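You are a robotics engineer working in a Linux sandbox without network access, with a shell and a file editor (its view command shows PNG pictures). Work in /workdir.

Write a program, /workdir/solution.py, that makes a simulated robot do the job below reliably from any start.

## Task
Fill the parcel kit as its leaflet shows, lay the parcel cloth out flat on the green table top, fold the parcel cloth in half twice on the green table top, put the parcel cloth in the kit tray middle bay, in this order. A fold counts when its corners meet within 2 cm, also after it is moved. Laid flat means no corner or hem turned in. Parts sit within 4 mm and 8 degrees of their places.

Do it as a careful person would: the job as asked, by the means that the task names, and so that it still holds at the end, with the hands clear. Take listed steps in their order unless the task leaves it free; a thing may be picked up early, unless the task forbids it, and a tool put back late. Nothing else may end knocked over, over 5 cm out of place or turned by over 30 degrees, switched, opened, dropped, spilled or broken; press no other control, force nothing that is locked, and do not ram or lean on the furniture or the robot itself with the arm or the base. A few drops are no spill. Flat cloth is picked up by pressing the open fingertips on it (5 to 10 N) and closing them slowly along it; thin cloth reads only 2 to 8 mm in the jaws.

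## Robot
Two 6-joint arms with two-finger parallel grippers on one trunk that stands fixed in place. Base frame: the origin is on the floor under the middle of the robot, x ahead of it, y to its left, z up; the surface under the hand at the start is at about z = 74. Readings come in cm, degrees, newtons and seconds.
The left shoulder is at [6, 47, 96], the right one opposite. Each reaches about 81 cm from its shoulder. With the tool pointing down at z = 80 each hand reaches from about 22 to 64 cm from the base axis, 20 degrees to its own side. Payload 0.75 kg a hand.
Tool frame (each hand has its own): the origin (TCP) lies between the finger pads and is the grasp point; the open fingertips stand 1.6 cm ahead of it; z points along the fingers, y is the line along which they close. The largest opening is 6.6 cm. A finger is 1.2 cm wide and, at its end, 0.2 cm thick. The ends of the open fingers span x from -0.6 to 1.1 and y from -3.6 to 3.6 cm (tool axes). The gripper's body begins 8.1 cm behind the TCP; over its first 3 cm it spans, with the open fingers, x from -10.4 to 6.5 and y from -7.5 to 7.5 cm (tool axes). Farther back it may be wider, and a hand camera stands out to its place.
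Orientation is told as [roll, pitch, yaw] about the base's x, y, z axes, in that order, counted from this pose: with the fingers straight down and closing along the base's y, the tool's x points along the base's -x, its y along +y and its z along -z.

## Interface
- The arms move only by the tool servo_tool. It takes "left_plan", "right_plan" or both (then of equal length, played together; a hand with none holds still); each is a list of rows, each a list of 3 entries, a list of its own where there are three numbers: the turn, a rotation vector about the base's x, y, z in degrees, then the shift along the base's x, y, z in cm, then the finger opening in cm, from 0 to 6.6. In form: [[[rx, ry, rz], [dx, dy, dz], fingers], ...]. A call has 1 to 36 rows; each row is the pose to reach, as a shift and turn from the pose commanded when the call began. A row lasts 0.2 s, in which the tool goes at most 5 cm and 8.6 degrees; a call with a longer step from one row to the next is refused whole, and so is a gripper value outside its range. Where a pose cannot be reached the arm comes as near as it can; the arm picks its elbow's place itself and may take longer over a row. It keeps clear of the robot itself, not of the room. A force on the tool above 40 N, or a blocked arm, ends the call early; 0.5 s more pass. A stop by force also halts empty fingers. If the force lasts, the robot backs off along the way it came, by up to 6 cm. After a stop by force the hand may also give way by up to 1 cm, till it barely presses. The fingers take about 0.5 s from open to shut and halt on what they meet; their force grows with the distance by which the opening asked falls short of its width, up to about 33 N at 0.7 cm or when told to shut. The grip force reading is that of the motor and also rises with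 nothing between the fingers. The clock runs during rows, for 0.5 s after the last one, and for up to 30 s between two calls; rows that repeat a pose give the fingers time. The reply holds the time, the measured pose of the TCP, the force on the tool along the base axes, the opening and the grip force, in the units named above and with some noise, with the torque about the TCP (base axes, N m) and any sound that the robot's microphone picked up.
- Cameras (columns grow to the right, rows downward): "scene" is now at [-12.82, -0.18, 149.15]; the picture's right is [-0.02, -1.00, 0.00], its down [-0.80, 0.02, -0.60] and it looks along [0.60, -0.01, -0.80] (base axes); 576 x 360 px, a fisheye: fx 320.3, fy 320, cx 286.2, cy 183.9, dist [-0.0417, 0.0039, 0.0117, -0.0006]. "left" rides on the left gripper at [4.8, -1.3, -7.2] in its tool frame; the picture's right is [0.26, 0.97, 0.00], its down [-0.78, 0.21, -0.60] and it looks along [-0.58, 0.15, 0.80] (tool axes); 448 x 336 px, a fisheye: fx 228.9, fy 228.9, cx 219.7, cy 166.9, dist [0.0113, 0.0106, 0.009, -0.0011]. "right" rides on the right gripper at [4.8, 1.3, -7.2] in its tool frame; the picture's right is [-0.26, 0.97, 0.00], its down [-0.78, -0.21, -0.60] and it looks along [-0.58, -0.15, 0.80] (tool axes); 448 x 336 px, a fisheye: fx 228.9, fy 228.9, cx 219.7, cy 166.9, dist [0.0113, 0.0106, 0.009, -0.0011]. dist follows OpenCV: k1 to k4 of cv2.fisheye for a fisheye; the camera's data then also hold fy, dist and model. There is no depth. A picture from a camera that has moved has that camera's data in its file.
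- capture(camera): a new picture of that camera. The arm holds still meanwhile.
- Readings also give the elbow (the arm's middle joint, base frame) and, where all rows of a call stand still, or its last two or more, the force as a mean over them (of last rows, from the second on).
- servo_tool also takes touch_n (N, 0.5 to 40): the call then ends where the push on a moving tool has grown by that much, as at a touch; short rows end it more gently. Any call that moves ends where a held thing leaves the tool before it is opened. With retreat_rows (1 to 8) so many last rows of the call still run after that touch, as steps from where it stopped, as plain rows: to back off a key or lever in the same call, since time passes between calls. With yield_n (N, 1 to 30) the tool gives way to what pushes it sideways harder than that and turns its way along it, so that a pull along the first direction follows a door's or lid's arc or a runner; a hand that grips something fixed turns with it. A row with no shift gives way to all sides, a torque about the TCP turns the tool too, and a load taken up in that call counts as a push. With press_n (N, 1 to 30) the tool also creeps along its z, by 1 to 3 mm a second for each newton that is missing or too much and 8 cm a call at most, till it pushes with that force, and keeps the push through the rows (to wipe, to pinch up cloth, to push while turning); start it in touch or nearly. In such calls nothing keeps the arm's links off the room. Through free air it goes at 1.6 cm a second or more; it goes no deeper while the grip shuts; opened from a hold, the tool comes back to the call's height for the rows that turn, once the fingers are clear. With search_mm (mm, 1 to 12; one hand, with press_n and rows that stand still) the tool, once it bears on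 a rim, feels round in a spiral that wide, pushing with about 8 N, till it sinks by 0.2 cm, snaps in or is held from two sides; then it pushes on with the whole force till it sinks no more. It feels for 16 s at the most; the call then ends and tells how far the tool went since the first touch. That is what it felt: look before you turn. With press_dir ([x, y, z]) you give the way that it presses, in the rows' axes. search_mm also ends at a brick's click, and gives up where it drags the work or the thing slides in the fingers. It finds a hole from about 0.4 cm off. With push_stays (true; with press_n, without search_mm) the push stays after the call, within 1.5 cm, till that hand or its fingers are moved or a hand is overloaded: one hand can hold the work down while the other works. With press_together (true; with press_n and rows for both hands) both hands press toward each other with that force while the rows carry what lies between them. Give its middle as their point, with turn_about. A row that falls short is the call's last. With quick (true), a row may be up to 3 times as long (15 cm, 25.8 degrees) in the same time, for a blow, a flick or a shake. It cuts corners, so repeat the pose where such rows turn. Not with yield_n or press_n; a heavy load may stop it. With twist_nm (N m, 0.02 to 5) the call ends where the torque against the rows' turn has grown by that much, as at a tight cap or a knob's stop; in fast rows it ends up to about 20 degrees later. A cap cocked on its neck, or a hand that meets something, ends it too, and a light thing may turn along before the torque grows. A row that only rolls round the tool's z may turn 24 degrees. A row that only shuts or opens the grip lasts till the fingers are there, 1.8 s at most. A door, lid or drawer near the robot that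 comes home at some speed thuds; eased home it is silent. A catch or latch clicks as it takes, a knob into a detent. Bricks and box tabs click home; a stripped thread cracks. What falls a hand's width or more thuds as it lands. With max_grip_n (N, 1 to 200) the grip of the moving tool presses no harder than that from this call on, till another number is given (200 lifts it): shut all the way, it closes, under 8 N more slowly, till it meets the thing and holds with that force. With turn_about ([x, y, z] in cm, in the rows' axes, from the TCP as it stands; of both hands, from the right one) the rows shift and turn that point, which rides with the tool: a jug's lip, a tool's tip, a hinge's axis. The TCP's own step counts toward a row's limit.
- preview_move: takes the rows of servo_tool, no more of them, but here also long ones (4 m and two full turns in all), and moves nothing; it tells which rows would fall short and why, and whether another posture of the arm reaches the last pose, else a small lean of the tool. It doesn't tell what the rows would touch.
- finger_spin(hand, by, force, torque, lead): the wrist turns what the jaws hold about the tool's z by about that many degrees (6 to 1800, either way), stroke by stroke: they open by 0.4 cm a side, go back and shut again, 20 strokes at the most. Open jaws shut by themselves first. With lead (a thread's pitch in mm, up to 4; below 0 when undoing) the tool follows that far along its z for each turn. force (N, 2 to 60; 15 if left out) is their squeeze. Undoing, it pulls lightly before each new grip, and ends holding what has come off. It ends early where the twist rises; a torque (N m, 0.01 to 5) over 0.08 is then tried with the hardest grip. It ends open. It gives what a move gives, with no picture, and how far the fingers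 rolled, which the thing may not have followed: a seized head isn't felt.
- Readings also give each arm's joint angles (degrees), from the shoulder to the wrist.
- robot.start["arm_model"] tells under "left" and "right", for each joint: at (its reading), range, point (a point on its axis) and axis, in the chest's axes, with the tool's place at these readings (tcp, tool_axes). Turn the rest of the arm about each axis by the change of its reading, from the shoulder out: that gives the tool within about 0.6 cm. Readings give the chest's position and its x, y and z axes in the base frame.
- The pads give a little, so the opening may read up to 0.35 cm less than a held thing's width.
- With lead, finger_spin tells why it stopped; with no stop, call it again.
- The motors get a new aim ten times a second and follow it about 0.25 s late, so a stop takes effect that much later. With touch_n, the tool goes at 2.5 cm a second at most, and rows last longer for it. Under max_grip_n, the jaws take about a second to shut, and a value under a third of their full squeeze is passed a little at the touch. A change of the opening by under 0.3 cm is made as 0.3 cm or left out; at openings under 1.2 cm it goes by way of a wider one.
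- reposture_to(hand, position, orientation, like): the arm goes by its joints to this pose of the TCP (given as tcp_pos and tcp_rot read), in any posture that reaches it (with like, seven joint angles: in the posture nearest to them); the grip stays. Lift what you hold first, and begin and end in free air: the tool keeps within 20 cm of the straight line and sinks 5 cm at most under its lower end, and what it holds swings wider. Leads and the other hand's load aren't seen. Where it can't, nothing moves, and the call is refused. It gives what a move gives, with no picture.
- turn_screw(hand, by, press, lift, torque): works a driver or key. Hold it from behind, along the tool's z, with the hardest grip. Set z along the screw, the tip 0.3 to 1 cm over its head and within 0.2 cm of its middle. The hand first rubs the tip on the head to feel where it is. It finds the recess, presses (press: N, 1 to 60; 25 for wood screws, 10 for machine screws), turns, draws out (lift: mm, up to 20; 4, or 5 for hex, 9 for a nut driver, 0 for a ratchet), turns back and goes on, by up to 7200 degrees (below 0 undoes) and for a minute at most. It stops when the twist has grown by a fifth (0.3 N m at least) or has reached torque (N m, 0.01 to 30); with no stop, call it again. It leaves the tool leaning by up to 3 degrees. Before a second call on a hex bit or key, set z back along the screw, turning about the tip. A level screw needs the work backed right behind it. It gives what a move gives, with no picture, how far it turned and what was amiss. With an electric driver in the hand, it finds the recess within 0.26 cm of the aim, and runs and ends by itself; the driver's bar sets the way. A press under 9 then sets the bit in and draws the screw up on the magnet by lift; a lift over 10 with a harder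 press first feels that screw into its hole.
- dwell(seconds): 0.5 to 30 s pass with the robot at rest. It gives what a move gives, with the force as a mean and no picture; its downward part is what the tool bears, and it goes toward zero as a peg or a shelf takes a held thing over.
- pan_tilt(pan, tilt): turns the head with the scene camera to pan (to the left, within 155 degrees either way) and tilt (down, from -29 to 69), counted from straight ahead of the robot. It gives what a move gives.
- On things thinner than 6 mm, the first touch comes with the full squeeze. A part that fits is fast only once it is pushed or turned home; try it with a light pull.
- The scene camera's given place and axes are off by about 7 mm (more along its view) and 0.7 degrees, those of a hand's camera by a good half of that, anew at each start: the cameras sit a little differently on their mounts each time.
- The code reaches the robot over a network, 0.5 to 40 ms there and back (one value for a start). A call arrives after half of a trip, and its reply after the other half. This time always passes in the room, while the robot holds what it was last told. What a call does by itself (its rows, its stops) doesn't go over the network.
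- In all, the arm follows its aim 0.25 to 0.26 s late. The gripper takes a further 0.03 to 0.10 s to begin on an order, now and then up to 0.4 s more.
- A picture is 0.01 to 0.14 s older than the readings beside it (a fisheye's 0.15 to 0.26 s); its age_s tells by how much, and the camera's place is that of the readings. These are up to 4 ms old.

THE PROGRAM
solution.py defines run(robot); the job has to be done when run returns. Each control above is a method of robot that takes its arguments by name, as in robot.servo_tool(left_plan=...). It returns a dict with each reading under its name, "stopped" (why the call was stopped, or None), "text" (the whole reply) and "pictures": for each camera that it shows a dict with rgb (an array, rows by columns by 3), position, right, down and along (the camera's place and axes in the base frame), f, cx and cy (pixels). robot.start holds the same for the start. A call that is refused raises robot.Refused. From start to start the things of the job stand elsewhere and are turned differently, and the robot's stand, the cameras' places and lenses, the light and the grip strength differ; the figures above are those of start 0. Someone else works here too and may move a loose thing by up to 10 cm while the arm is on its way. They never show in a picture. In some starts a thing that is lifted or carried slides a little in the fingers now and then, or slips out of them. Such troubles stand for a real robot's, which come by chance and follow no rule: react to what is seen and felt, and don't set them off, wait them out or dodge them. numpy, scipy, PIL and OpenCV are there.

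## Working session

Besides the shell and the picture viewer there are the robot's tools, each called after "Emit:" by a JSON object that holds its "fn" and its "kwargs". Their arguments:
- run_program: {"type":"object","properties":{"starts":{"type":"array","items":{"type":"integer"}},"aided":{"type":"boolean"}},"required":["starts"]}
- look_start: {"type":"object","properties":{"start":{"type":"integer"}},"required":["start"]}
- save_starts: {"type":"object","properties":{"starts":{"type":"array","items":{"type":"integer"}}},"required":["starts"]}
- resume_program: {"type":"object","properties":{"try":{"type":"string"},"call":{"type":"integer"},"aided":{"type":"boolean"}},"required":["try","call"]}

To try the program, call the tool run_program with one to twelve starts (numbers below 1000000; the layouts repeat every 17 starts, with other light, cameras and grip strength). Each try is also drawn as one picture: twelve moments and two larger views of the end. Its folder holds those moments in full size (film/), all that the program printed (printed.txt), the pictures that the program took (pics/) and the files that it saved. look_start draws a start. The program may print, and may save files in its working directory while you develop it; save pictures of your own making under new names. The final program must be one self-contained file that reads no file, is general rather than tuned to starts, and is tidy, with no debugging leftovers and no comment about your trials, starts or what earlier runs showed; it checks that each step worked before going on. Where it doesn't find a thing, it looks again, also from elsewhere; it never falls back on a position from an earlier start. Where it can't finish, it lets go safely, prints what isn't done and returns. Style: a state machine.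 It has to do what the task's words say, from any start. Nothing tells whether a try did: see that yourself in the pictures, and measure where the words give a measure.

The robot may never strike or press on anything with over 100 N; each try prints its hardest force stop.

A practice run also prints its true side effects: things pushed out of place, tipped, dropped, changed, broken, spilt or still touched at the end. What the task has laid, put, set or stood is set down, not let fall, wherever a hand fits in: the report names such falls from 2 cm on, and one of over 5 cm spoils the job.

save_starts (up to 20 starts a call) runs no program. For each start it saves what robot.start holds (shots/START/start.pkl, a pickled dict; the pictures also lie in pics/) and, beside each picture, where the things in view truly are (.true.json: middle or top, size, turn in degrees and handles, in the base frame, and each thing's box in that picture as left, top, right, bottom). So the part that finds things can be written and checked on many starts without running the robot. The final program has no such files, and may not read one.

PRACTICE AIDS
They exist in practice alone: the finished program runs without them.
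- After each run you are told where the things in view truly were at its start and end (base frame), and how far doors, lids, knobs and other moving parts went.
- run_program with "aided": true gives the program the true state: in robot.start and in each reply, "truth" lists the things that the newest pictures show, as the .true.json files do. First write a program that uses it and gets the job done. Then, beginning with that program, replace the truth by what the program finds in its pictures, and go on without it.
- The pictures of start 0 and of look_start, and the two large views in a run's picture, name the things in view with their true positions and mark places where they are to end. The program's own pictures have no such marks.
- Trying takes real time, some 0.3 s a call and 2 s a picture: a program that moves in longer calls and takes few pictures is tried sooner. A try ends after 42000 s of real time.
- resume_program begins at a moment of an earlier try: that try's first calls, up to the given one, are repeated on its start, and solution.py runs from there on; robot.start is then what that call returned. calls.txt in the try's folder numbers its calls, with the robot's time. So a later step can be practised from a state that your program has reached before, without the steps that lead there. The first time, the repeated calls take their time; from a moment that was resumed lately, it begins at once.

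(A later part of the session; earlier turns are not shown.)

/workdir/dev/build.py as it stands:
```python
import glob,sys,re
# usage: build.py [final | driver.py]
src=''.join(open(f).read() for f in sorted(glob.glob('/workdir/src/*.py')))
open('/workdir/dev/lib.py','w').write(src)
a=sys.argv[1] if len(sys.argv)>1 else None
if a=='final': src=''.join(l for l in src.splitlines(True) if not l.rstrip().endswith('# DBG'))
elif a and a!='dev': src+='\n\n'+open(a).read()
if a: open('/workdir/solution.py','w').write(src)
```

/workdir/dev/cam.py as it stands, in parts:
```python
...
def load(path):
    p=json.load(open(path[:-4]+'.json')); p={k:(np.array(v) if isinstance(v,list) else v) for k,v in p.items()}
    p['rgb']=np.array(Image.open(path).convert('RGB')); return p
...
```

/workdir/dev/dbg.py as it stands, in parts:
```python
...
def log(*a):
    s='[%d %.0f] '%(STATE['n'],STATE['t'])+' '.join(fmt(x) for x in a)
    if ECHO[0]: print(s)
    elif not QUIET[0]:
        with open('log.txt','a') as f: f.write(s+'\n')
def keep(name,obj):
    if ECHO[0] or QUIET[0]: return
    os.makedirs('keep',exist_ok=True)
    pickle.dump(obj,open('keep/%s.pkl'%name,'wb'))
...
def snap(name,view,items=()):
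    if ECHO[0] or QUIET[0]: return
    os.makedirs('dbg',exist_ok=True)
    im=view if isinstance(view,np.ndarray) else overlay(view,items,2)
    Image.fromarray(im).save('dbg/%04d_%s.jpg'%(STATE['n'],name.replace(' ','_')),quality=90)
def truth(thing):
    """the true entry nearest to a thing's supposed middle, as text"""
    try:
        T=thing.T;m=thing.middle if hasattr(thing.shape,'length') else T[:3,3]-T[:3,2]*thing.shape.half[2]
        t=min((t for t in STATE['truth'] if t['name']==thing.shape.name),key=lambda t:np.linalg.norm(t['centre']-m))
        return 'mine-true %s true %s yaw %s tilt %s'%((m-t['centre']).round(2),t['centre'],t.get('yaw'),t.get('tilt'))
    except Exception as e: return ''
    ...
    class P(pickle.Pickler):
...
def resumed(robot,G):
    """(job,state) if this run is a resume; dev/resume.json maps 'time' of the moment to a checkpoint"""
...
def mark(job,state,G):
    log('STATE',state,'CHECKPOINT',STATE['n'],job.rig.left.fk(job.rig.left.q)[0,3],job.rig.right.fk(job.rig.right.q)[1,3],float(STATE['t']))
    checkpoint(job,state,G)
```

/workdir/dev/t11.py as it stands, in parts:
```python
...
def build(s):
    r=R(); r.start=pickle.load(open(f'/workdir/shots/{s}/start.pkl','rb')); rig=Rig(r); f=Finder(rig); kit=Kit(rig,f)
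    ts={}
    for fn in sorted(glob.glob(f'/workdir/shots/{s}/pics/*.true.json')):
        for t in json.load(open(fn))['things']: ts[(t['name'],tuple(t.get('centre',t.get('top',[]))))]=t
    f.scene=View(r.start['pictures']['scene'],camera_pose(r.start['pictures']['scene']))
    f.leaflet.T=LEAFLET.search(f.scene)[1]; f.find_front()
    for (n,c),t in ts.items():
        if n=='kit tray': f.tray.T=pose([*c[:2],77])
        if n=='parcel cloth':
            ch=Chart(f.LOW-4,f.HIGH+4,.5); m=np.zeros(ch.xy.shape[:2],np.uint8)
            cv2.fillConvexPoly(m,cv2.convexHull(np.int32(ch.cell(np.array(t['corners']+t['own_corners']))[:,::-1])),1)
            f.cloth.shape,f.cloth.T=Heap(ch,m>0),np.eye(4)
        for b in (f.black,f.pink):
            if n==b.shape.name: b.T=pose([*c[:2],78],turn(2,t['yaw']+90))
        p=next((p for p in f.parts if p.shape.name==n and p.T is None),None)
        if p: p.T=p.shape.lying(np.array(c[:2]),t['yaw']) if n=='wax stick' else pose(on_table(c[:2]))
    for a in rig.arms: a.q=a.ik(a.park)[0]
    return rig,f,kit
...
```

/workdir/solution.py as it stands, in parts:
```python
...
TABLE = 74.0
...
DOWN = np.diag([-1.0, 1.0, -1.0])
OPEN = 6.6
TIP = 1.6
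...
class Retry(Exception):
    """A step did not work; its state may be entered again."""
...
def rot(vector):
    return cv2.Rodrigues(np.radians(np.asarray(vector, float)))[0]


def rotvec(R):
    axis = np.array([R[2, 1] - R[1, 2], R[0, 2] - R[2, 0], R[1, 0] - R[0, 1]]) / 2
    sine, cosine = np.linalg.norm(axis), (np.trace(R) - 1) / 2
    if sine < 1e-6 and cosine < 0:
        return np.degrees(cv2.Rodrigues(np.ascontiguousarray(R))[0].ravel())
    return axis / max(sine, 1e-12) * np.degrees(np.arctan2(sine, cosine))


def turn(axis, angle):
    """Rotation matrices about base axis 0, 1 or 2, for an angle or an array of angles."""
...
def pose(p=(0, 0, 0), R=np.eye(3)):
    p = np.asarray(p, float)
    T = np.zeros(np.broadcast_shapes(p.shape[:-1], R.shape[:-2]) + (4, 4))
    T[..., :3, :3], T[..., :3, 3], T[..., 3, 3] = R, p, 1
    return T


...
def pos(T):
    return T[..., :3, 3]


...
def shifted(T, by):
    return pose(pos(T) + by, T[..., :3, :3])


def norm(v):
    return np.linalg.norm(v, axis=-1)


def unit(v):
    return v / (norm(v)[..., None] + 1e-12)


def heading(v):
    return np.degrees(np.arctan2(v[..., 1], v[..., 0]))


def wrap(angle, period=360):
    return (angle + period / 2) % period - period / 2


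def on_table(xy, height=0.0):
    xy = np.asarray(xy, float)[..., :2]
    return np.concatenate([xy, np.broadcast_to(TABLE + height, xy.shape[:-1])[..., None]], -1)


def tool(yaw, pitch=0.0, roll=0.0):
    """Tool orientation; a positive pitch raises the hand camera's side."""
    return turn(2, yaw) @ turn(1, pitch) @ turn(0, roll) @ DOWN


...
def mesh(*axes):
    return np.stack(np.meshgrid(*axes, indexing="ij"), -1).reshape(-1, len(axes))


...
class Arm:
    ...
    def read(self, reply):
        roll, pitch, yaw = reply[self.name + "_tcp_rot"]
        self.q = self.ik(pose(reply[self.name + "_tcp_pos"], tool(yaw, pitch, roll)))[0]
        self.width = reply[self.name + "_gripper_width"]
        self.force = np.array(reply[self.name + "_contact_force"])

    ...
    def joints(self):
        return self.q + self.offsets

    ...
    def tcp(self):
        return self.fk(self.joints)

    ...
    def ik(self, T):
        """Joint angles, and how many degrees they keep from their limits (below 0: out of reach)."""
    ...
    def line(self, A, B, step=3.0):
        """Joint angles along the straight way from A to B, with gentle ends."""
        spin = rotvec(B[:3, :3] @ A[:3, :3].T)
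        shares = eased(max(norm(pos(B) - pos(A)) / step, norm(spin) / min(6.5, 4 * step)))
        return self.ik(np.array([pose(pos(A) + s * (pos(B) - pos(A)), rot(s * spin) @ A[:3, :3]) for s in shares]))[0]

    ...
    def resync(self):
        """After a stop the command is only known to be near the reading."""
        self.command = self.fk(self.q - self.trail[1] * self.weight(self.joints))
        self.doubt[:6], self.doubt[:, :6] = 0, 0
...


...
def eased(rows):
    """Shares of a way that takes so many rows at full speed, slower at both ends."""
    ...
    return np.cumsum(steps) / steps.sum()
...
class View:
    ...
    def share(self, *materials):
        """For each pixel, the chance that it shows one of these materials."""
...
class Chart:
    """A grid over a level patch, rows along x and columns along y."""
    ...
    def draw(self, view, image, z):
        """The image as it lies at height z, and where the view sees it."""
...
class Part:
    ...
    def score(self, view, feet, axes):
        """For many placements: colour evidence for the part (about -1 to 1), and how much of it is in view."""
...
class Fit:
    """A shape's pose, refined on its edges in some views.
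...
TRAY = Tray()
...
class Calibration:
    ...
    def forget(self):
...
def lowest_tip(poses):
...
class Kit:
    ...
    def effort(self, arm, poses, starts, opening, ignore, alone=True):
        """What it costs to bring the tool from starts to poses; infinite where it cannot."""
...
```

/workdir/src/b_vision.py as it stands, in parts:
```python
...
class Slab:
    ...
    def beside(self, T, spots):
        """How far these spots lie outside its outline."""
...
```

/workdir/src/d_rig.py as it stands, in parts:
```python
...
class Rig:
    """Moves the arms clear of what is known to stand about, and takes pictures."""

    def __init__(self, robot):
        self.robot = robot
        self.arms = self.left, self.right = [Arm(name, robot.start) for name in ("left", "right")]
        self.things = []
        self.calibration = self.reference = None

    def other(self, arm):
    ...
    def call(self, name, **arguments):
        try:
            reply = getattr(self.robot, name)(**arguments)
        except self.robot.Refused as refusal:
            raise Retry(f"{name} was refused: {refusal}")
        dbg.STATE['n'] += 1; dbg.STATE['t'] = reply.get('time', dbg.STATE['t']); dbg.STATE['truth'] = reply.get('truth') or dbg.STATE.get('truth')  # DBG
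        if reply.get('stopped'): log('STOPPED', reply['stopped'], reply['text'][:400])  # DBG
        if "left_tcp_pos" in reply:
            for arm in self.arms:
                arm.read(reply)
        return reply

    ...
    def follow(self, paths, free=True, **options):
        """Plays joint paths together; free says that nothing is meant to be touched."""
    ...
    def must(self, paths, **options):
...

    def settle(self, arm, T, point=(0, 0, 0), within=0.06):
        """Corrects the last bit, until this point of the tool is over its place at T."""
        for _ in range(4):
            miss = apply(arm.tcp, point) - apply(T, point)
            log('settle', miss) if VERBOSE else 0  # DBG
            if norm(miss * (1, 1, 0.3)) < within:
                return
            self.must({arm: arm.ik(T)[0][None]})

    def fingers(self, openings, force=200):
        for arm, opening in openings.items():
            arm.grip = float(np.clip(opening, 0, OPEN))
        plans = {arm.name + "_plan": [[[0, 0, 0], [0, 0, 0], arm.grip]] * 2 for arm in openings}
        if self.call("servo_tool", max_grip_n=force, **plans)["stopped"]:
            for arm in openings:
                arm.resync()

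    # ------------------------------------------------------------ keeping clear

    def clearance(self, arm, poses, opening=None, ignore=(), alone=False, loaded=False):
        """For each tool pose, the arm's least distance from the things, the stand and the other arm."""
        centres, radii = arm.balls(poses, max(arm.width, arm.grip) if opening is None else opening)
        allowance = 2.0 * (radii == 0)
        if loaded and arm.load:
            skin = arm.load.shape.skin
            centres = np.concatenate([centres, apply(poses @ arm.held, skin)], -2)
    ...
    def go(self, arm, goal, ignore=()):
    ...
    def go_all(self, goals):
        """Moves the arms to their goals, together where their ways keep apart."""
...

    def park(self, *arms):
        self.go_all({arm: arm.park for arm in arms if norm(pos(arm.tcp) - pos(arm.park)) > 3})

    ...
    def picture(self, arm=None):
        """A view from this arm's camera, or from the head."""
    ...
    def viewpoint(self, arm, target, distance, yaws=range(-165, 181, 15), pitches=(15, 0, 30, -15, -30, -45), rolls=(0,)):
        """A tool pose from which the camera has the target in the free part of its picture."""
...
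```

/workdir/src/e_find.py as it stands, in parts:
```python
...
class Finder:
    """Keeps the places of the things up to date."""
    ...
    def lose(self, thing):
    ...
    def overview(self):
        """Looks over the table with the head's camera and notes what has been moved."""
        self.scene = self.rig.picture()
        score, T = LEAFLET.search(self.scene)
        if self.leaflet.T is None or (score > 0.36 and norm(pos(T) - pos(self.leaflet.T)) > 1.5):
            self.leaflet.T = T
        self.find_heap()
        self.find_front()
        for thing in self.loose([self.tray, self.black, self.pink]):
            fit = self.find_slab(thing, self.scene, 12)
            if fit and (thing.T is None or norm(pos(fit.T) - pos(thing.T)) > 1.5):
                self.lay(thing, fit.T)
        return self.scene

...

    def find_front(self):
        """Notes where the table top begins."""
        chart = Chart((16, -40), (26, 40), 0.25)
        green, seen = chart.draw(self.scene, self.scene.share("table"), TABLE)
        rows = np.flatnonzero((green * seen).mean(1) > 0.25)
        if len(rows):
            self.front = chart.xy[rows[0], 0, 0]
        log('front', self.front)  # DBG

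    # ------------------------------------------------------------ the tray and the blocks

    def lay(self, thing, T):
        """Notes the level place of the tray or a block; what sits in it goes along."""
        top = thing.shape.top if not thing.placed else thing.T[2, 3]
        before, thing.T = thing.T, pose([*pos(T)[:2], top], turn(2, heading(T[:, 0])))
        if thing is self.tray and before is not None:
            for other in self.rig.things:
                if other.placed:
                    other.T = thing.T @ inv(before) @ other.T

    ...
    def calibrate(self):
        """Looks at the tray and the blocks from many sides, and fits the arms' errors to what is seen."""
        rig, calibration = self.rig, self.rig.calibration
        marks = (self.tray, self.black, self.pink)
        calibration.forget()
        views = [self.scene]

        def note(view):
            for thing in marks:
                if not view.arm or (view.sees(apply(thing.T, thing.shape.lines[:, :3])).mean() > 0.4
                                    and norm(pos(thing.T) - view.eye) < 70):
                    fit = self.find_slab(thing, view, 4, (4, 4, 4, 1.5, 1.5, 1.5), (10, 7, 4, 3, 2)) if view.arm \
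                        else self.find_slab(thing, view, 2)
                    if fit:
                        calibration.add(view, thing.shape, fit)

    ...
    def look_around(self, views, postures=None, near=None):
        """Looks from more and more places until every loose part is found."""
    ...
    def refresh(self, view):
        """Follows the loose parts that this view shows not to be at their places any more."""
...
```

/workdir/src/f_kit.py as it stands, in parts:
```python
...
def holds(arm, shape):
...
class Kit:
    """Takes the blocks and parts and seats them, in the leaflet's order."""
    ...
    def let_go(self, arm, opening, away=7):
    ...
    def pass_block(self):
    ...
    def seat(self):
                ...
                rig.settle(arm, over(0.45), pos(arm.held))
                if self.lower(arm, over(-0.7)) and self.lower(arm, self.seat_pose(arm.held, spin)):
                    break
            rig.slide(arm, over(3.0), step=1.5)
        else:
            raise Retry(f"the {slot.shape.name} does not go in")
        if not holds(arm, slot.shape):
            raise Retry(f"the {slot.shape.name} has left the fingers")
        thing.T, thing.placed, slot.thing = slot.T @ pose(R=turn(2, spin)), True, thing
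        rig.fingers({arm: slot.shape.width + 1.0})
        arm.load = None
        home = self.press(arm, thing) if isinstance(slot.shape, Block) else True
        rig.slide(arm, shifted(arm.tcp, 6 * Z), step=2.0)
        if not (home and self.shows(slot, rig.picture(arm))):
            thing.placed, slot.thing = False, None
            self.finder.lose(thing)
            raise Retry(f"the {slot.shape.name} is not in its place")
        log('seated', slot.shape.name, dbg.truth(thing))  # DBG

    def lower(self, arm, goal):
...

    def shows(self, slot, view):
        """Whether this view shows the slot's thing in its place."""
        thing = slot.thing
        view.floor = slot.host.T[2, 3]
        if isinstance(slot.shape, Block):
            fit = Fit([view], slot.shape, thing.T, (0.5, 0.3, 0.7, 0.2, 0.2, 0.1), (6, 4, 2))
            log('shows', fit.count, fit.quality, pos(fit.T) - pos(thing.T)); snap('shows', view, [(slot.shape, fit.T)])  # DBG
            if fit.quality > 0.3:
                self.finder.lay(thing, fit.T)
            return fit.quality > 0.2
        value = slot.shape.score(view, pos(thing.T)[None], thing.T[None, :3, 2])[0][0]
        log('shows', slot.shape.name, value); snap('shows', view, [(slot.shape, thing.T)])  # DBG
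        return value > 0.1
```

```bash
cd /workdir && python3 - <<'E'
p='/workdir/src/e_find.py'; s=open(p).read()
a=s.index('    def find_front(self):'); b=s.index('    # ------------------------------------------------------------ the tray and the blocks')
s=s[:a]+'''    def find_front(self, views):
        """Notes where the table top begins."""
        chart = Chart((17.9, -40), (26, 40), 0.25)
        drawn = [chart.draw(view, view.share("table"), TABLE) for view in views if view.arm]
        green, seen = (sum(values * seen for values, seen in drawn).sum(1), sum(seen for _, seen in drawn).sum(1))
        rows = np.flatnonzero(green > 0.35 * seen + 10)
        if len(rows):
            self.front = chart.xy[rows[0], 0, 0]
        log('front', self.front, (green / (seen + 1)).round(1))  # DBG

'''+s[b:]
s=s.replace('''        self.find_front()
''','')
s=s.replace('''        top = thing.shape.top if not thing.placed else thing.T[2, 3]
        before, thing.T''','''        top = thing.shape.top + 0.4 * (thing is not self.tray and TRAY.beside(self.tray.T, pos(T)) < 0)
        before, thing.T''')
s=s.replace('''        calibration.forget()
        return views
''','''        calibration.forget()
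        self.find_front(views)
        return views
''')
open(p,'w').write(s)
p='/workdir/src/f_kit.py'; s=open(p).read()
s=s.replace('''        if not (home and self.shows(slot, rig.picture(arm))):
            thing.placed, slot.thing = False, None
            self.finder.lose(thing)
            raise Retry(f"the {slot.shape.name} is not in its place")
        log('seated', slot.shape.name, dbg.truth(thing))  # DBG
''','''        if not (home and self.shows(thing, rig.picture(arm))):
            self.finder.lose(thing)
            raise Retry(f"the {slot.shape.name} is not seen in its place")
        thing.placed, slot.thing = True, thing
        log('seated', slot.shape.name, dbg.truth(thing))  # DBG
''')
s=s.replace('''        thing.T, thing.placed, slot.thing = slot.T @ pose(R=turn(2, spin)), True, thing
        rig.fingers''','''        thing.T = slot.T @ pose(R=turn(2, spin))
        rig.fingers''')
a=s.index('    def shows(self, slot, view):')
s=s[:a]+'''    def shows(self, thing, view):
        """Whether this view shows the thing in the next slot."""
        shape = thing.shape
        view.floor = self.slot.host.T[2, 3]
        if isinstance(shape, Block):
            fit = Fit([view], shape, thing.T, (0.5, 0.3, 0.7, 0.2, 0.2, 0.1), (6, 4, 2))
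            log('shows', fit.count, fit.quality, pos(fit.T) - pos(thing.T)); snap('shows', view, [(shape, fit.T)])  # DBG
            if fit.quality > 0.3:
                self.finder.lay(thing, fit.T)
            return fit.quality > 0.25
        value = shape.score(view, pos(thing.T)[None], thing.T[None, :3, 2])[0][0]
        log('shows', shape.name, value); snap('shows', view, [(shape, thing.T)])  # DBG
        return value > 0.2

    def check_slot(self):
        """Looks whether a thing that was lost at the next slot sits in it after all."""
        rig, slot, finder = self.rig, self.slot, self.finder
        thing = next((t for t in rig.things if t.T is None and t.shape is slot.shape), None)
        if thing and finder.trace is not None and norm((finder.trace - pos(slot.T))[:2]) < 3:
            for pitch in (0, 25):
                goal = rig.viewpoint(rig.right, pos(slot.T) + 4 * Z, 22, pitches=(pitch, pitch - 10))
                if goal is not None and not slot.thing:
                    rig.go(rig.right, goal)
                    thing.T = slot.T
                    if self.shows(thing, rig.picture(rig.right)):
                        thing.placed, slot.thing = True, thing
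                    else:
                        thing.T = None


'''
open(p,'w').write(s)
p='/workdir/src/d_rig.py'; s=open(p).read()
s=s.replace('''    def park(self, *arms):''','''    def rise(self, arm):
        """Lifts the tool out from among the things."""
        T = arm.tcp
        if T[2, 3] < 88:
            way = unit(Z - T[:3, 2]) * (90 - T[2, 3])
            self.follow({arm: self.way(arm, [shifted(T, way)], 2.0)})

    def park(self, *arms):''')
open(p,'w').write(s)
E
sed -i 's/; f.find_front()//' dev/t11.py
cat > src/z_job.py <<'E'
# ---------------------------------------------------------------- the job

class Job:
    """The state machine. Each state gives the name of the next one."""

    PATIENCE = 14

    def __init__(self, robot):
        self.rig = Rig(robot)
        self.finder = Finder(self.rig)
        self.kit = Kit(self.rig, self.finder)
        self.calibrated = False
        self.views = []

    @property
    def carrier(self):
        return next((arm for arm in self.rig.arms[::-1] if arm.load), None)

    @property
    def progress(self):
        return sum(slot.thing is not None for slot in self.kit.slots)

    def wake(self):
        rig = self.rig
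        rig.call("pan_tilt", pan=-3, tilt=52)
        rig.must({arm: arm.line(arm.tcp, pose(pos(arm.tcp) * (0, 1, 0) + (28, 0, 106), DOWN)) for arm in rig.arms})
        rig.park(*rig.arms)
        return "calibrate"

    def calibrate(self):
        self.finder.overview()
        snap('scene', self.finder.scene)  # DBG
        self.views = self.finder.calibrate()
        self.calibrated = True
        return "survey"

    def survey(self):
        self.finder.look_around(self.views)
        for t in self.finder.parts: log(t.shape.name, t.T, dbg.truth(t) if t.T is not None else '')  # DBG
        self.views = []
        return "take"

    def take(self):
        return self.kit.take() if self.kit.slot else "finish"

    def pass_on(self):
        self.kit.pass_block()
        return "seat"

    def set_down(self):
        self.kit.set_down(self.carrier)
        return "take"

    def seat(self):
        self.kit.seat()
        return "take"

    def recover(self):
        """Frees the hands, looks at everything anew, and goes back to the step that is due."""
        rig, finder, kit = self.rig, self.finder, self.kit
        for arm in rig.arms[::-1]:
            if arm.load and not holds(arm, arm.load.shape):
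                if rig.other(arm).load is None:
                    arm.load.T = arm.tcp @ arm.held
                    finder.lose(arm.load)
                arm.load = None
        if rig.left.load and rig.right.load:
            kit.let_go(rig.left, OPEN, 8)
        for arm in rig.arms:
            if not arm.load and arm.grip < 1:
                rig.fingers({arm: OPEN})
            rig.rise(arm)
        if not self.calibrated:
            rig.park(*rig.arms)
            return "calibrate"
        if not self.carrier:
            kit.check_slot()
        rig.park(*rig.arms)
        tray = finder.tray.T
        finder.refresh(finder.overview())
        snap('recover', finder.scene)  # DBG
        if not self.carrier:
            finder.look_around([finder.scene], (False, True), finder.trace)
            return "take"
        moved = norm(pos(finder.tray.T) - pos(tray)) > 1
        return "seat" if moved and self.carrier is rig.right and self.carrier.load.standing else "set down"

    def finish(self):
        self.rig.park(*self.rig.arms)
        return "done"

    STATES = {"wake": wake, "calibrate": calibrate, "survey": survey, "take": take, "pass on": pass_on,
              "set down": set_down, "seat": seat, "recover": recover, "finish": finish}

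    def run(self, state="wake"):
        idle = 0
        while state != "done" and idle < self.PATIENCE:
            dbg.mark(self, state, globals())  # DBG
            progress = self.progress
            try:
                state = self.STATES[state](self)
            except Retry as problem:
                print(f"{state}: {problem}")
                log('RETRY', problem)  # DBG
                state = "recover"
            idle = 0 if self.progress > progress else idle + 1


def run(robot):
    if (again := dbg.resumed(robot, globals())): return again[0].run(again[1])  # DBG
    Job(robot).run()
E
python3 dev/build.py dev && python3 -m pyflakes solution.py 2>&1 | head; python3 -c "import sys; sys.path.insert(0,'dev'); import lib"; sed -n 1,40p dev/t3.py; free -m
```

```text
python3.13: No module named pyflakes
import sys,pickle,time; sys.path.insert(0,'/workdir/dev')
from lib import *
import dbg; from cam import mont
dbg.ECHO[0]=True
def calib(s,verbose=True):
    L=pickle.load(open(f'/workdir/runs/003_start{s}/log.pkl','rb'));st=L[0]['st']
    T={t['name']:t for t in st['truth']}
    arms=[Arm(h,st) for h in ('left','right')]
    sp=L[-2]['pics']['scene'];cal=Calibration(arms,camera_pose(sp))
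    sv=View(sp,cal.scene);V=[sv]
    for sh in (TRAY,BLACK,PINK):
        c=sh.search([sv],(20,-75),(65,65),sh.top,np.arange(-90,90,4) if sh is not TRAY else np.arange(-20,21,4),3)
        fs=[Fit([sv],sh,t,[.7,.7,3,1.5,1.5,.7],(4,3,2,2)) for t in c]
        f=max(fs,key=lambda f:f.count)
        if verbose: print(sh.name,[(g.count,round(g.quality,2)) for g in fs],dbg.fmt(f.T))
        cal.add(sv,sh,f)
    cal.solve()
    for i in [1,2,7,10]+list(range(13,25)):
        out=[]
        for arm in arms:
            if arm.name not in L[i]['pics']: continue
            arm.read(L[i]['st']);v=View(L[i]['pics'][arm.name],arm.tcp@arm.mount,sv.reference);v.arm,v.q=arm,arm.q
            v.hide_fingers(arm.tcp,arm.width);V.append(v)
            for sh,M in cal.marks.items():
                if v.sees(apply(M,sh.lines[:,:3])).mean()<.35 or norm(pos(M)-v.eye)>60: continue
                c=sh.search([v],pos(M)-4,pos(M)+4,sh.top,heading(M[:,0])+np.arange(-12,13,3),1)[0]
                f=max((Fit([v],sh,c,[4,4,4,1.5,1.5,1.5],(10,7,4,3,2)),Fit([v],sh,M,[1,1,1,.5,.5,.5],(4,3,2))),key=lambda f:f.count)
                out.append('%s %s %d %.2f'%(arm.name[0],sh.name[:4],f.count,f.quality))
                if f.quality>.45: cal.add(v,sh,f)
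        t0=time.time();cal.solve()
        if verbose>1: print(i,out,round(time.time()-t0,2))
    if verbose:
        print(cal.errors[:24].reshape(2,12),cal.errors[24:]);print(cal.misfit.round(1))
        for sh,M in cal.marks.items(): print(sh.name,dbg.fmt(M),T[sh.name]['centre'],T[sh.name]['yaw']+90)
    return cal,V,T,st
if __name__=='__main__':
    for s in (0,7,10):
        r=calib(s,2 if s==0 else 1)
        for v in r[1]: v.maps=None
        pickle.dump(r,open(f'/workdir/dev/cal_{s}.pkl','wb'))
               total        used        free      shared  buff/cache   available
Mem:            3984         329        3566          13         307        3654
Swap:              0           0           0
```

```bash
cd /workdir && python3 - <<'E'
p='/workdir/src/d_rig.py'; s=open(p).read()
s=s.replace('''    def settle(self, arm, T''','''    def glide(self, stops, step=2.0, **options):
        """Moves the tools in step with each other, each straight through its list of poses."""
        stops = {arm: [arm.tcp, *poses] for arm, poses in stops.items()}
        legs = {arm: [(A, pos(B) - pos(A), rotvec(B[:3, :3] @ A[:3, :3].T)) for A, B in zip(poses, poses[1:])]
                for arm, poses in stops.items()}
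        rows = np.max([[max(norm(shift) / step, norm(spin) / 6, 1e-3) for _, shift, spin in own]
                       for own in legs.values()], 0)
        ends = np.r_[0, np.cumsum(rows)]
        moments = np.interp(eased(ends[-1]) * ends[-1], ends, np.arange(len(ends)))
        paths = {}
        for arm, own in legs.items():
            index = np.minimum(moments.astype(int), len(own) - 1)
            poses = [pose(pos(own[k][0]) + s * own[k][1], rot(s * own[k][2]) @ own[k][0][:3, :3])
                     for k, s in zip(index, moments - index)]
            paths[arm] = arm.ik(np.array(poses))[0]
            if np.abs(np.diff(np.vstack([arm.joints, paths[arm]]), axis=0)).max() > 40:
                raise Retry(f"the {arm.name} arm cannot go that way")
        self.must(paths, **options)

    def settle(self, arm, T''')
s=s.replace('''    # ------------------------------------------------------------ keeping clear''','''    def shut_slowly(self, arms, **options):
        start = max(arm.grip for arm in arms)
        openings = np.r_[np.arange(start - 0.4, 0.2, -0.4), 0, 0, 0]
        plans = {arm.name + "_plan": [[[0, 0, 0], [0, 0, 0], float(min(o, arm.grip))] for o in openings] for arm in arms}
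        stopped = self.call("servo_tool", max_grip_n=200, **plans, **options)["stopped"]
        for arm in arms:
            arm.grip = 0.0
            if stopped or options:
                arm.resync()

    # ------------------------------------------------------------ keeping clear''')
open(p,'w').write(s)
E
cat > dev/e1.py <<'E'
# first cloth experiment (aided)
import os
SEED=int(os.getcwd().split('start')[-1].split('_')[0]) if 'start' in os.getcwd() else 0
def tc():
    return next(t for t in dbg.STATE['truth'] if t['name']=='parcel cloth')
def shot(rig,name,*arms):
    for a in arms or (None,):
        v=rig.picture(a); snap(name+'_'+(a.name if a else 'scene'),v.rgb)
        t=next((t for t in dbg.STATE['truth'] if t['name']=='parcel cloth'),None)
        keep('view%04d_%s'%(dbg.STATE['n'],name),dict(rgb=v.rgb,lens=v.lens,frame=v.frame,hidden=v.hidden,reference=v.reference,arm=a and a.name,truth=dbg.STATE['truth'],tcps=[b.tcp for b in rig.arms]))
    log('shot',name,t and (t['own_corners'],t['lies_open'],t['top_z']),'w',rig.left.width,rig.right.width,'tcp',pos(rig.left.tcp),pos(rig.right.tcp))
def reach(job,arm,point,across,opening,tol=(0,)):
    yaw,pitch=mesh([heading(across)+90+k+t for k in (0,180) for t in tol],(0,-15,15,-30,30,-45,45)).T
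    R=tool(yaw,pitch); P=pose(on_table(point)-R@np.array([.25,0,TIP]),R); P[:,2,3]+=TABLE-lowest_tip(P)
    c=job.kit.effort(arm,shifted(P,.3*Z),shifted(P,7*Z),opening,[job.finder.cloth])+(pitch/30)**2+np.abs(wrap(yaw-heading(across)-90,180))/40
    if not np.isfinite(c.min()): raise Retry('no reach')
    return P[c.argmin()]
def pinch(job,goals,opening,depth=.8):
    rig=job.rig
    for a in goals: a.grip=opening
    rig.go_all({a:shifted(T,7*Z) for a,T in goals.items()})
    shot(rig,'above',*goals)
    rig.glide({a:[shifted(T,1.2*Z)] for a,T in goals.items()})
    log('air',[(a.force,) for a in goals])
    rig.glide({a:[shifted(T,-depth*Z)] for a,T in goals.items()},.6,free=False)
    log('pressed',[(pos(a.tcp)-pos(T),a.force) for a,T in goals.items()])
    rig.shut_slowly(list(goals))
    log('shut',[(pos(a.tcp)-pos(T),a.force,a.width) for a,T in goals.items()])
    rig.glide({a:[shifted(T,4*Z)] for a,T in goals.items()},1.0)
    shot(rig,'pinched',*goals)
def bias(job):
    return np.array([0,0,0.])
def experiment(job):
    rig,f=job.rig,job.finder; L,R=rig.arms
    rig.park(L,R); f.overview(); shot(rig,'heap')
    C=np.array(tc()['own_corners']); mid=np.array(tc()['centre'])
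    for k,(arm,off) in enumerate(((L,(-3,4)),(L,(5,4)),(R,(-3,-4)),(R,(6,-3)))):
        g=rig.viewpoint(arm,on_table(mid[:2]+off),27)
        if g is not None:
            rig.park(rig.other(arm)); rig.go(arm,g); shot(rig,'heap',arm)
    rig.park(L,R); shot(rig,'heap')
    pairs=[(k,(k+1)%4) for k in range(4)]
    i,j=min(pairs,key=lambda p:C[list(p),0].sum())
    if C[i,1]<C[j,1]: i,j=j,i
    goals={};inward={}
    for a,k in ((L,i),(R,j)):
        d=inward[a]=unit((mid-C[k])*(1,1,0))
        goals[a]=reach(job,a,C[k]+(1.0 if SEED%2 else 2.3)*d,d if SEED%2 else np.cross(Z,d),4.0,(0,-20,20,-40,40))
    log('corners',i,j,goals[L],goals[R])
    pinch(job,goals,4.0)
    f.cloth.T=None
    yc=max(-4,f.tray.T[1,3]+15.6+19)
    far=min(pos(f.leaflet.T)[0]-5,48)
    Rs={}
    for a,s in ((L,1),(R,-1)):
        y0=heading(-a.tcp[:3,1])-(-90); y0=heading(a.tcp[:3,1])-90
        spin=wrap(-35*s-heading(inward[a]))
        Rs[a]=tool(y0+spin)
        if a.ik(pose((far,yc+13*s,106),Rs[a]))[1]<0 or abs(a.ik(pose((far,yc+13*s,106),Rs[a]))[0][5]-a.joints[5])>150: Rs[a]=tool(y0)
    at=lambda x,half,z:{a:pose((x,yc+s*half,z),Rs[a]) for a,s in ((L,1),(R,-1))}
    rig.glide({a:[shifted(a.tcp,10*Z),T] for a,T in at(38,11,108).items()},2.5)
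    shot(rig,'hang'); shot(rig,'hang',L,R)
    for half in np.arange(12,21,.75):
        g=at(38,half,108); rig.glide({a:[T] for a,T in g.items()},1.0,free=False)
        lag=2*half-(L.tcp[1,3]-R.tcp[1,3]); log('stretch',2*half,lag,L.force,R.force,L.width,R.width,tc()['own_corners'])
        if lag>.8: break
    half-=lag/2+.2
    shot(rig,'taut'); shot(rig,'taut',L,R)
    S=2*half+3; near=max(f.front+3,23)
    far=min(far,near+S-3)
    seq=[at(far,half,TABLE+S+2),at(far,half,TABLE+S-2),at((far+near)/2+3,half,TABLE+S/2),at(near+5,half,TABLE+6),at(near,half,TABLE+2.6)]
    rig.glide({a:[g[a] for g in seq] for a in (L,R)},2.0,free=False)
    shot(rig,'laid'); shot(rig,'laid',L,R)
    rig.fingers({L:3.5,R:3.5}); rig.glide({a:[shifted(a.tcp,8*Z)] for a in (L,R)}); shot(rig,'free',L,R)
    rig.park(L,R); shot(rig,'flat')
    C=np.array(tc()['own_corners']); mid=C.mean(0)
    log('sides',norm(C-np.roll(C,1,0)))
    i,j=max(pairs,key=lambda p:C[list(p),0].sum())
    if C[i,1]<C[j,1]: i,j=j,i
    goals={};way={}
    for a,k,o in ((L,i,j),(R,j,i)):
        partner=next(n for n in ((k+1)%4,(k+3)%4) if n!=o)
        d=unit((mid-C[k])*(1,1,0)); way[a]=(C[partner]-C[k])*(1,1,0)
        mode=SEED%3
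        goals[a]=reach(job,a,C[k]+(1.2,2.2,2.2)[mode]*d,(d,np.cross(Z,unit(way[a])),unit(way[a]))[mode],4.0,(0,-15,15))
    log('fold',SEED%3,goals[L],goals[R])
    pinch(job,goals,4.0)
    n=norm(way[L])
    rig.glide({a:[shifted(goals[a],s*way[a]+h*Z) for s,h in ((.15,.22*n),(.45,.36*n),(.75,.25*n),(.88,1.5))] for a in (L,R)},2.0,free=False)
    shot(rig,'over'); shot(rig,'over',L,R)
    rig.fingers({L:3.5,R:3.5}); rig.glide({a:[shifted(a.tcp,8*Z)] for a in (L,R)}); shot(rig,'free',L,R)
    rig.park(L,R); shot(rig,'folded')
    for arm in (L,R):
        g=rig.viewpoint(arm,on_table(np.array(tc()['centre'])[:2]+(0,8 if arm is L else -8)),27)
        if g is not None:
            rig.park(rig.other(arm)); rig.go(arm,g); shot(rig,'folded',arm)
def finish(job):
    try: experiment(job)
    except Retry as e: print('cloth',e); log('RETRY',e)
    return 'done'
Job.STATES['finish']=finish
E
cat > dev/fake.py <<'E'
# kinematic stand-in for the robot, to catch coding errors
import sys,pickle,json; sys.path.insert(0,'/workdir/dev')
import dbg; dbg.ECHO[0]=True
import numpy as np
def make(G,s):
    import t11
    for k in ('Rig','Finder','Kit','View','LEAFLET','Heap','Chart'): setattr(t11,k,G[k])
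    rig,f,kit=t11.build(s); start=rig.robot.start
    truth=json.load(open(f'/workdir/shots/{s}/pics/000_scene.true.json'))['things']
    from scipy.spatial.transform import Rotation as Ro
    class Fake:
        class Refused(Exception): pass
        def __init__(s): s.start=start; s.T={a.name:a.park.copy() for a in rig.arms}; s.w={a.name:6.6 for a in rig.arms}; s.t=0
        def reply(s,**k):
            r=dict(time=s.t,stopped=None,text='',truth=truth,**k)
            for n,T in s.T.items():
                r[n+'_tcp_pos']=T[:3,3].tolist(); r[n+'_tcp_rot']=Ro.from_matrix(T[:3,:3]@G['DOWN']).as_euler('xyz',True).tolist(); r[n+'_gripper_width']=max(s.w[n],.35); r[n+'_contact_force']=[0,0,0]
            return r
        def servo_tool(s,left_plan=None,right_plan=None,**o):
            for n,p in (('left',left_plan),('right',right_plan)):
                if p:
                    assert len(p)<=36
                    a=np.array([[0]*6]+[r[0]+r[1] for r in p]); d=np.diff(a,axis=0); assert G['norm'](d[:,3:]).max()<5.01 and G['norm'](d[:,:3]).max()<8.7
                    s.T[n]=G['pose'](s.T[n][:3,3]+p[-1][1],G['rot'](p[-1][0])@s.T[n][:3,:3]); s.w[n]=p[-1][2]
            s.t+=.5+.2*len(left_plan or right_plan); return s.reply()
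        def capture(s,camera): return s.reply(pictures={camera:start['pictures'][camera]})
        def pan_tilt(s,**k): return s.reply()
        def dwell(s,**k): return s.reply()
    rig.robot=Fake()
    for a in rig.arms: a.command=a.park.copy(); a.trail[:]=0; a.learn=lambda m:None
    job=G['Job'].__new__(G['Job']); job.__init__(rig.robot); job.rig,job.finder,job.kit=rig,f,kit
    while kit.slot:
        sl=kit.slot; t=next(t for t in rig.things if t.shape is not None and getattr(t.shape,'name','')==sl.shape.name and not t.placed); t.T,t.placed,sl.thing=sl.T,True,t
    return job
if __name__=='__main__':
    G={'__name__':'x'}; exec(compile(open('/workdir/solution.py').read(),'/workdir/solution.py','exec'),G)
    for s in eval(sys.argv[1]):
        job=make(G,s); print('==',s,job.STATES[sys.argv[2] if len(sys.argv)>2 else 'finish'](job))
E
python3 dev/build.py dev/e1.py && python3 dev/fake.py "[0,4,5]" 2>&1 | grep -v "slab\|stretch\|shot" | cut -c1-200
```

```text
[13 27] corners 0 3 P(37.22 13.08 75.60|x 146.1|z 0.000 0.000 -1.000) P(42.71 -4.26 75.83|x -106.6|z 0.074 0.248 -0.966)
[18 40] air (([0 0 0]) ([0 0 0]))
[19 42] pressed (([ 0.  -0.  -0.8] [0 0 0]) ([-0.   0.  -0.8] [0 0 0]))
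[20 45] shut (([ 0.  -0.  -0.8] [0 0 0] 0.35) ([-0.   0.  -0.8] [0 0 0] 0.35))
[52 80] sides [21.95 11.8  17.74 21.7 ]
cloth no reach
[52 80] RETRY no reach
== 0 done
cloth no reach
[66 36] RETRY no reach
== 4 done
[81 31] corners 0 3 P(39.23 -4.03 75.83|x 162.8|z 0.247 -0.076 -0.966) P(43.96 -15.86 75.60|x -107.3|z 0.000 0.000 -1.000)
[86 44] air (([0 0 0]) ([0 0 0]))
[87 46] pressed (([ 0.  -0.  -0.8] [0 0 0]) ([ 0.   0.  -0.8] [0 0 0]))
[88 49] shut (([ 0.  -0.  -0.8] [0 0 0] 0.35) ([ 0.   0.  -0.8] [0 0 0] 0.35))
[120 85] sides [16.06 12.45 16.78 20.39]
[120 85] fold 0 P(47.92 0.32 75.94|x 158.6|z 0.466 -0.182 -0.866) P(59.92 -10.08 75.69|x 67.3|z 0.193 0.461 -0.866)
[125 95] air (([0 0 0]) ([0 0 0]))
[126 97] pressed (([ 0.  -0.  -0.8] [0 0 0]) ([-0.   0.  -0.8] [0 0 0]))
[127 100] shut (([ 0.  -0.  -0.8] [0 0 0] 0.35) ([-0.   0.  -0.8] [0 0 0] 0.35))
== 5 done
```

```bash
cd /workdir && sed -i 's/(0,-15,15,-30,30,-45,45)).T/(0,-15,15,-30,30,-45,45,-55)).T/; s/4.0,(0,-20,20,-40,40))/4.0,(0,-20,20,-40,40,-65,65))/; s/4.0,(0,-15,15))/4.0,(0,-15,15,-40,40))/' dev/e1.py && python3 dev/build.py dev/e1.py && python3 dev/fake.py "[4]" 2>&1 | grep -v "slab\|stretch\|shot" | cut -c1-200; head -c 600 solution.py
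```

```text
cloth no reach
[14 36] RETRY no reach
== 4 done
"""Fills the parcel kit, then lays out, folds and stows the parcel cloth.

The job is a state machine (see Job.STATES). Lengths are cm, angles degrees,
poses 4 x 4 matrices in the base frame.
"""
import copy
import itertools
import sys; sys.path.insert(0, '/workdir/dev'); import dbg; from dbg import log, snap, keep  # DBG

import cv2
import numpy as np
from scipy.optimize import least_squares

TABLE = 74.0
X, Y, Z = np.eye(3)
DOWN = np.diag([-1.0, 1.0, -1.0])
OPEN = 6.6
TIP = 1.6
VERBOSE = False  # DBG


class Retry(Exception):
    """A step did not work; its state may be entered again."""


#
```

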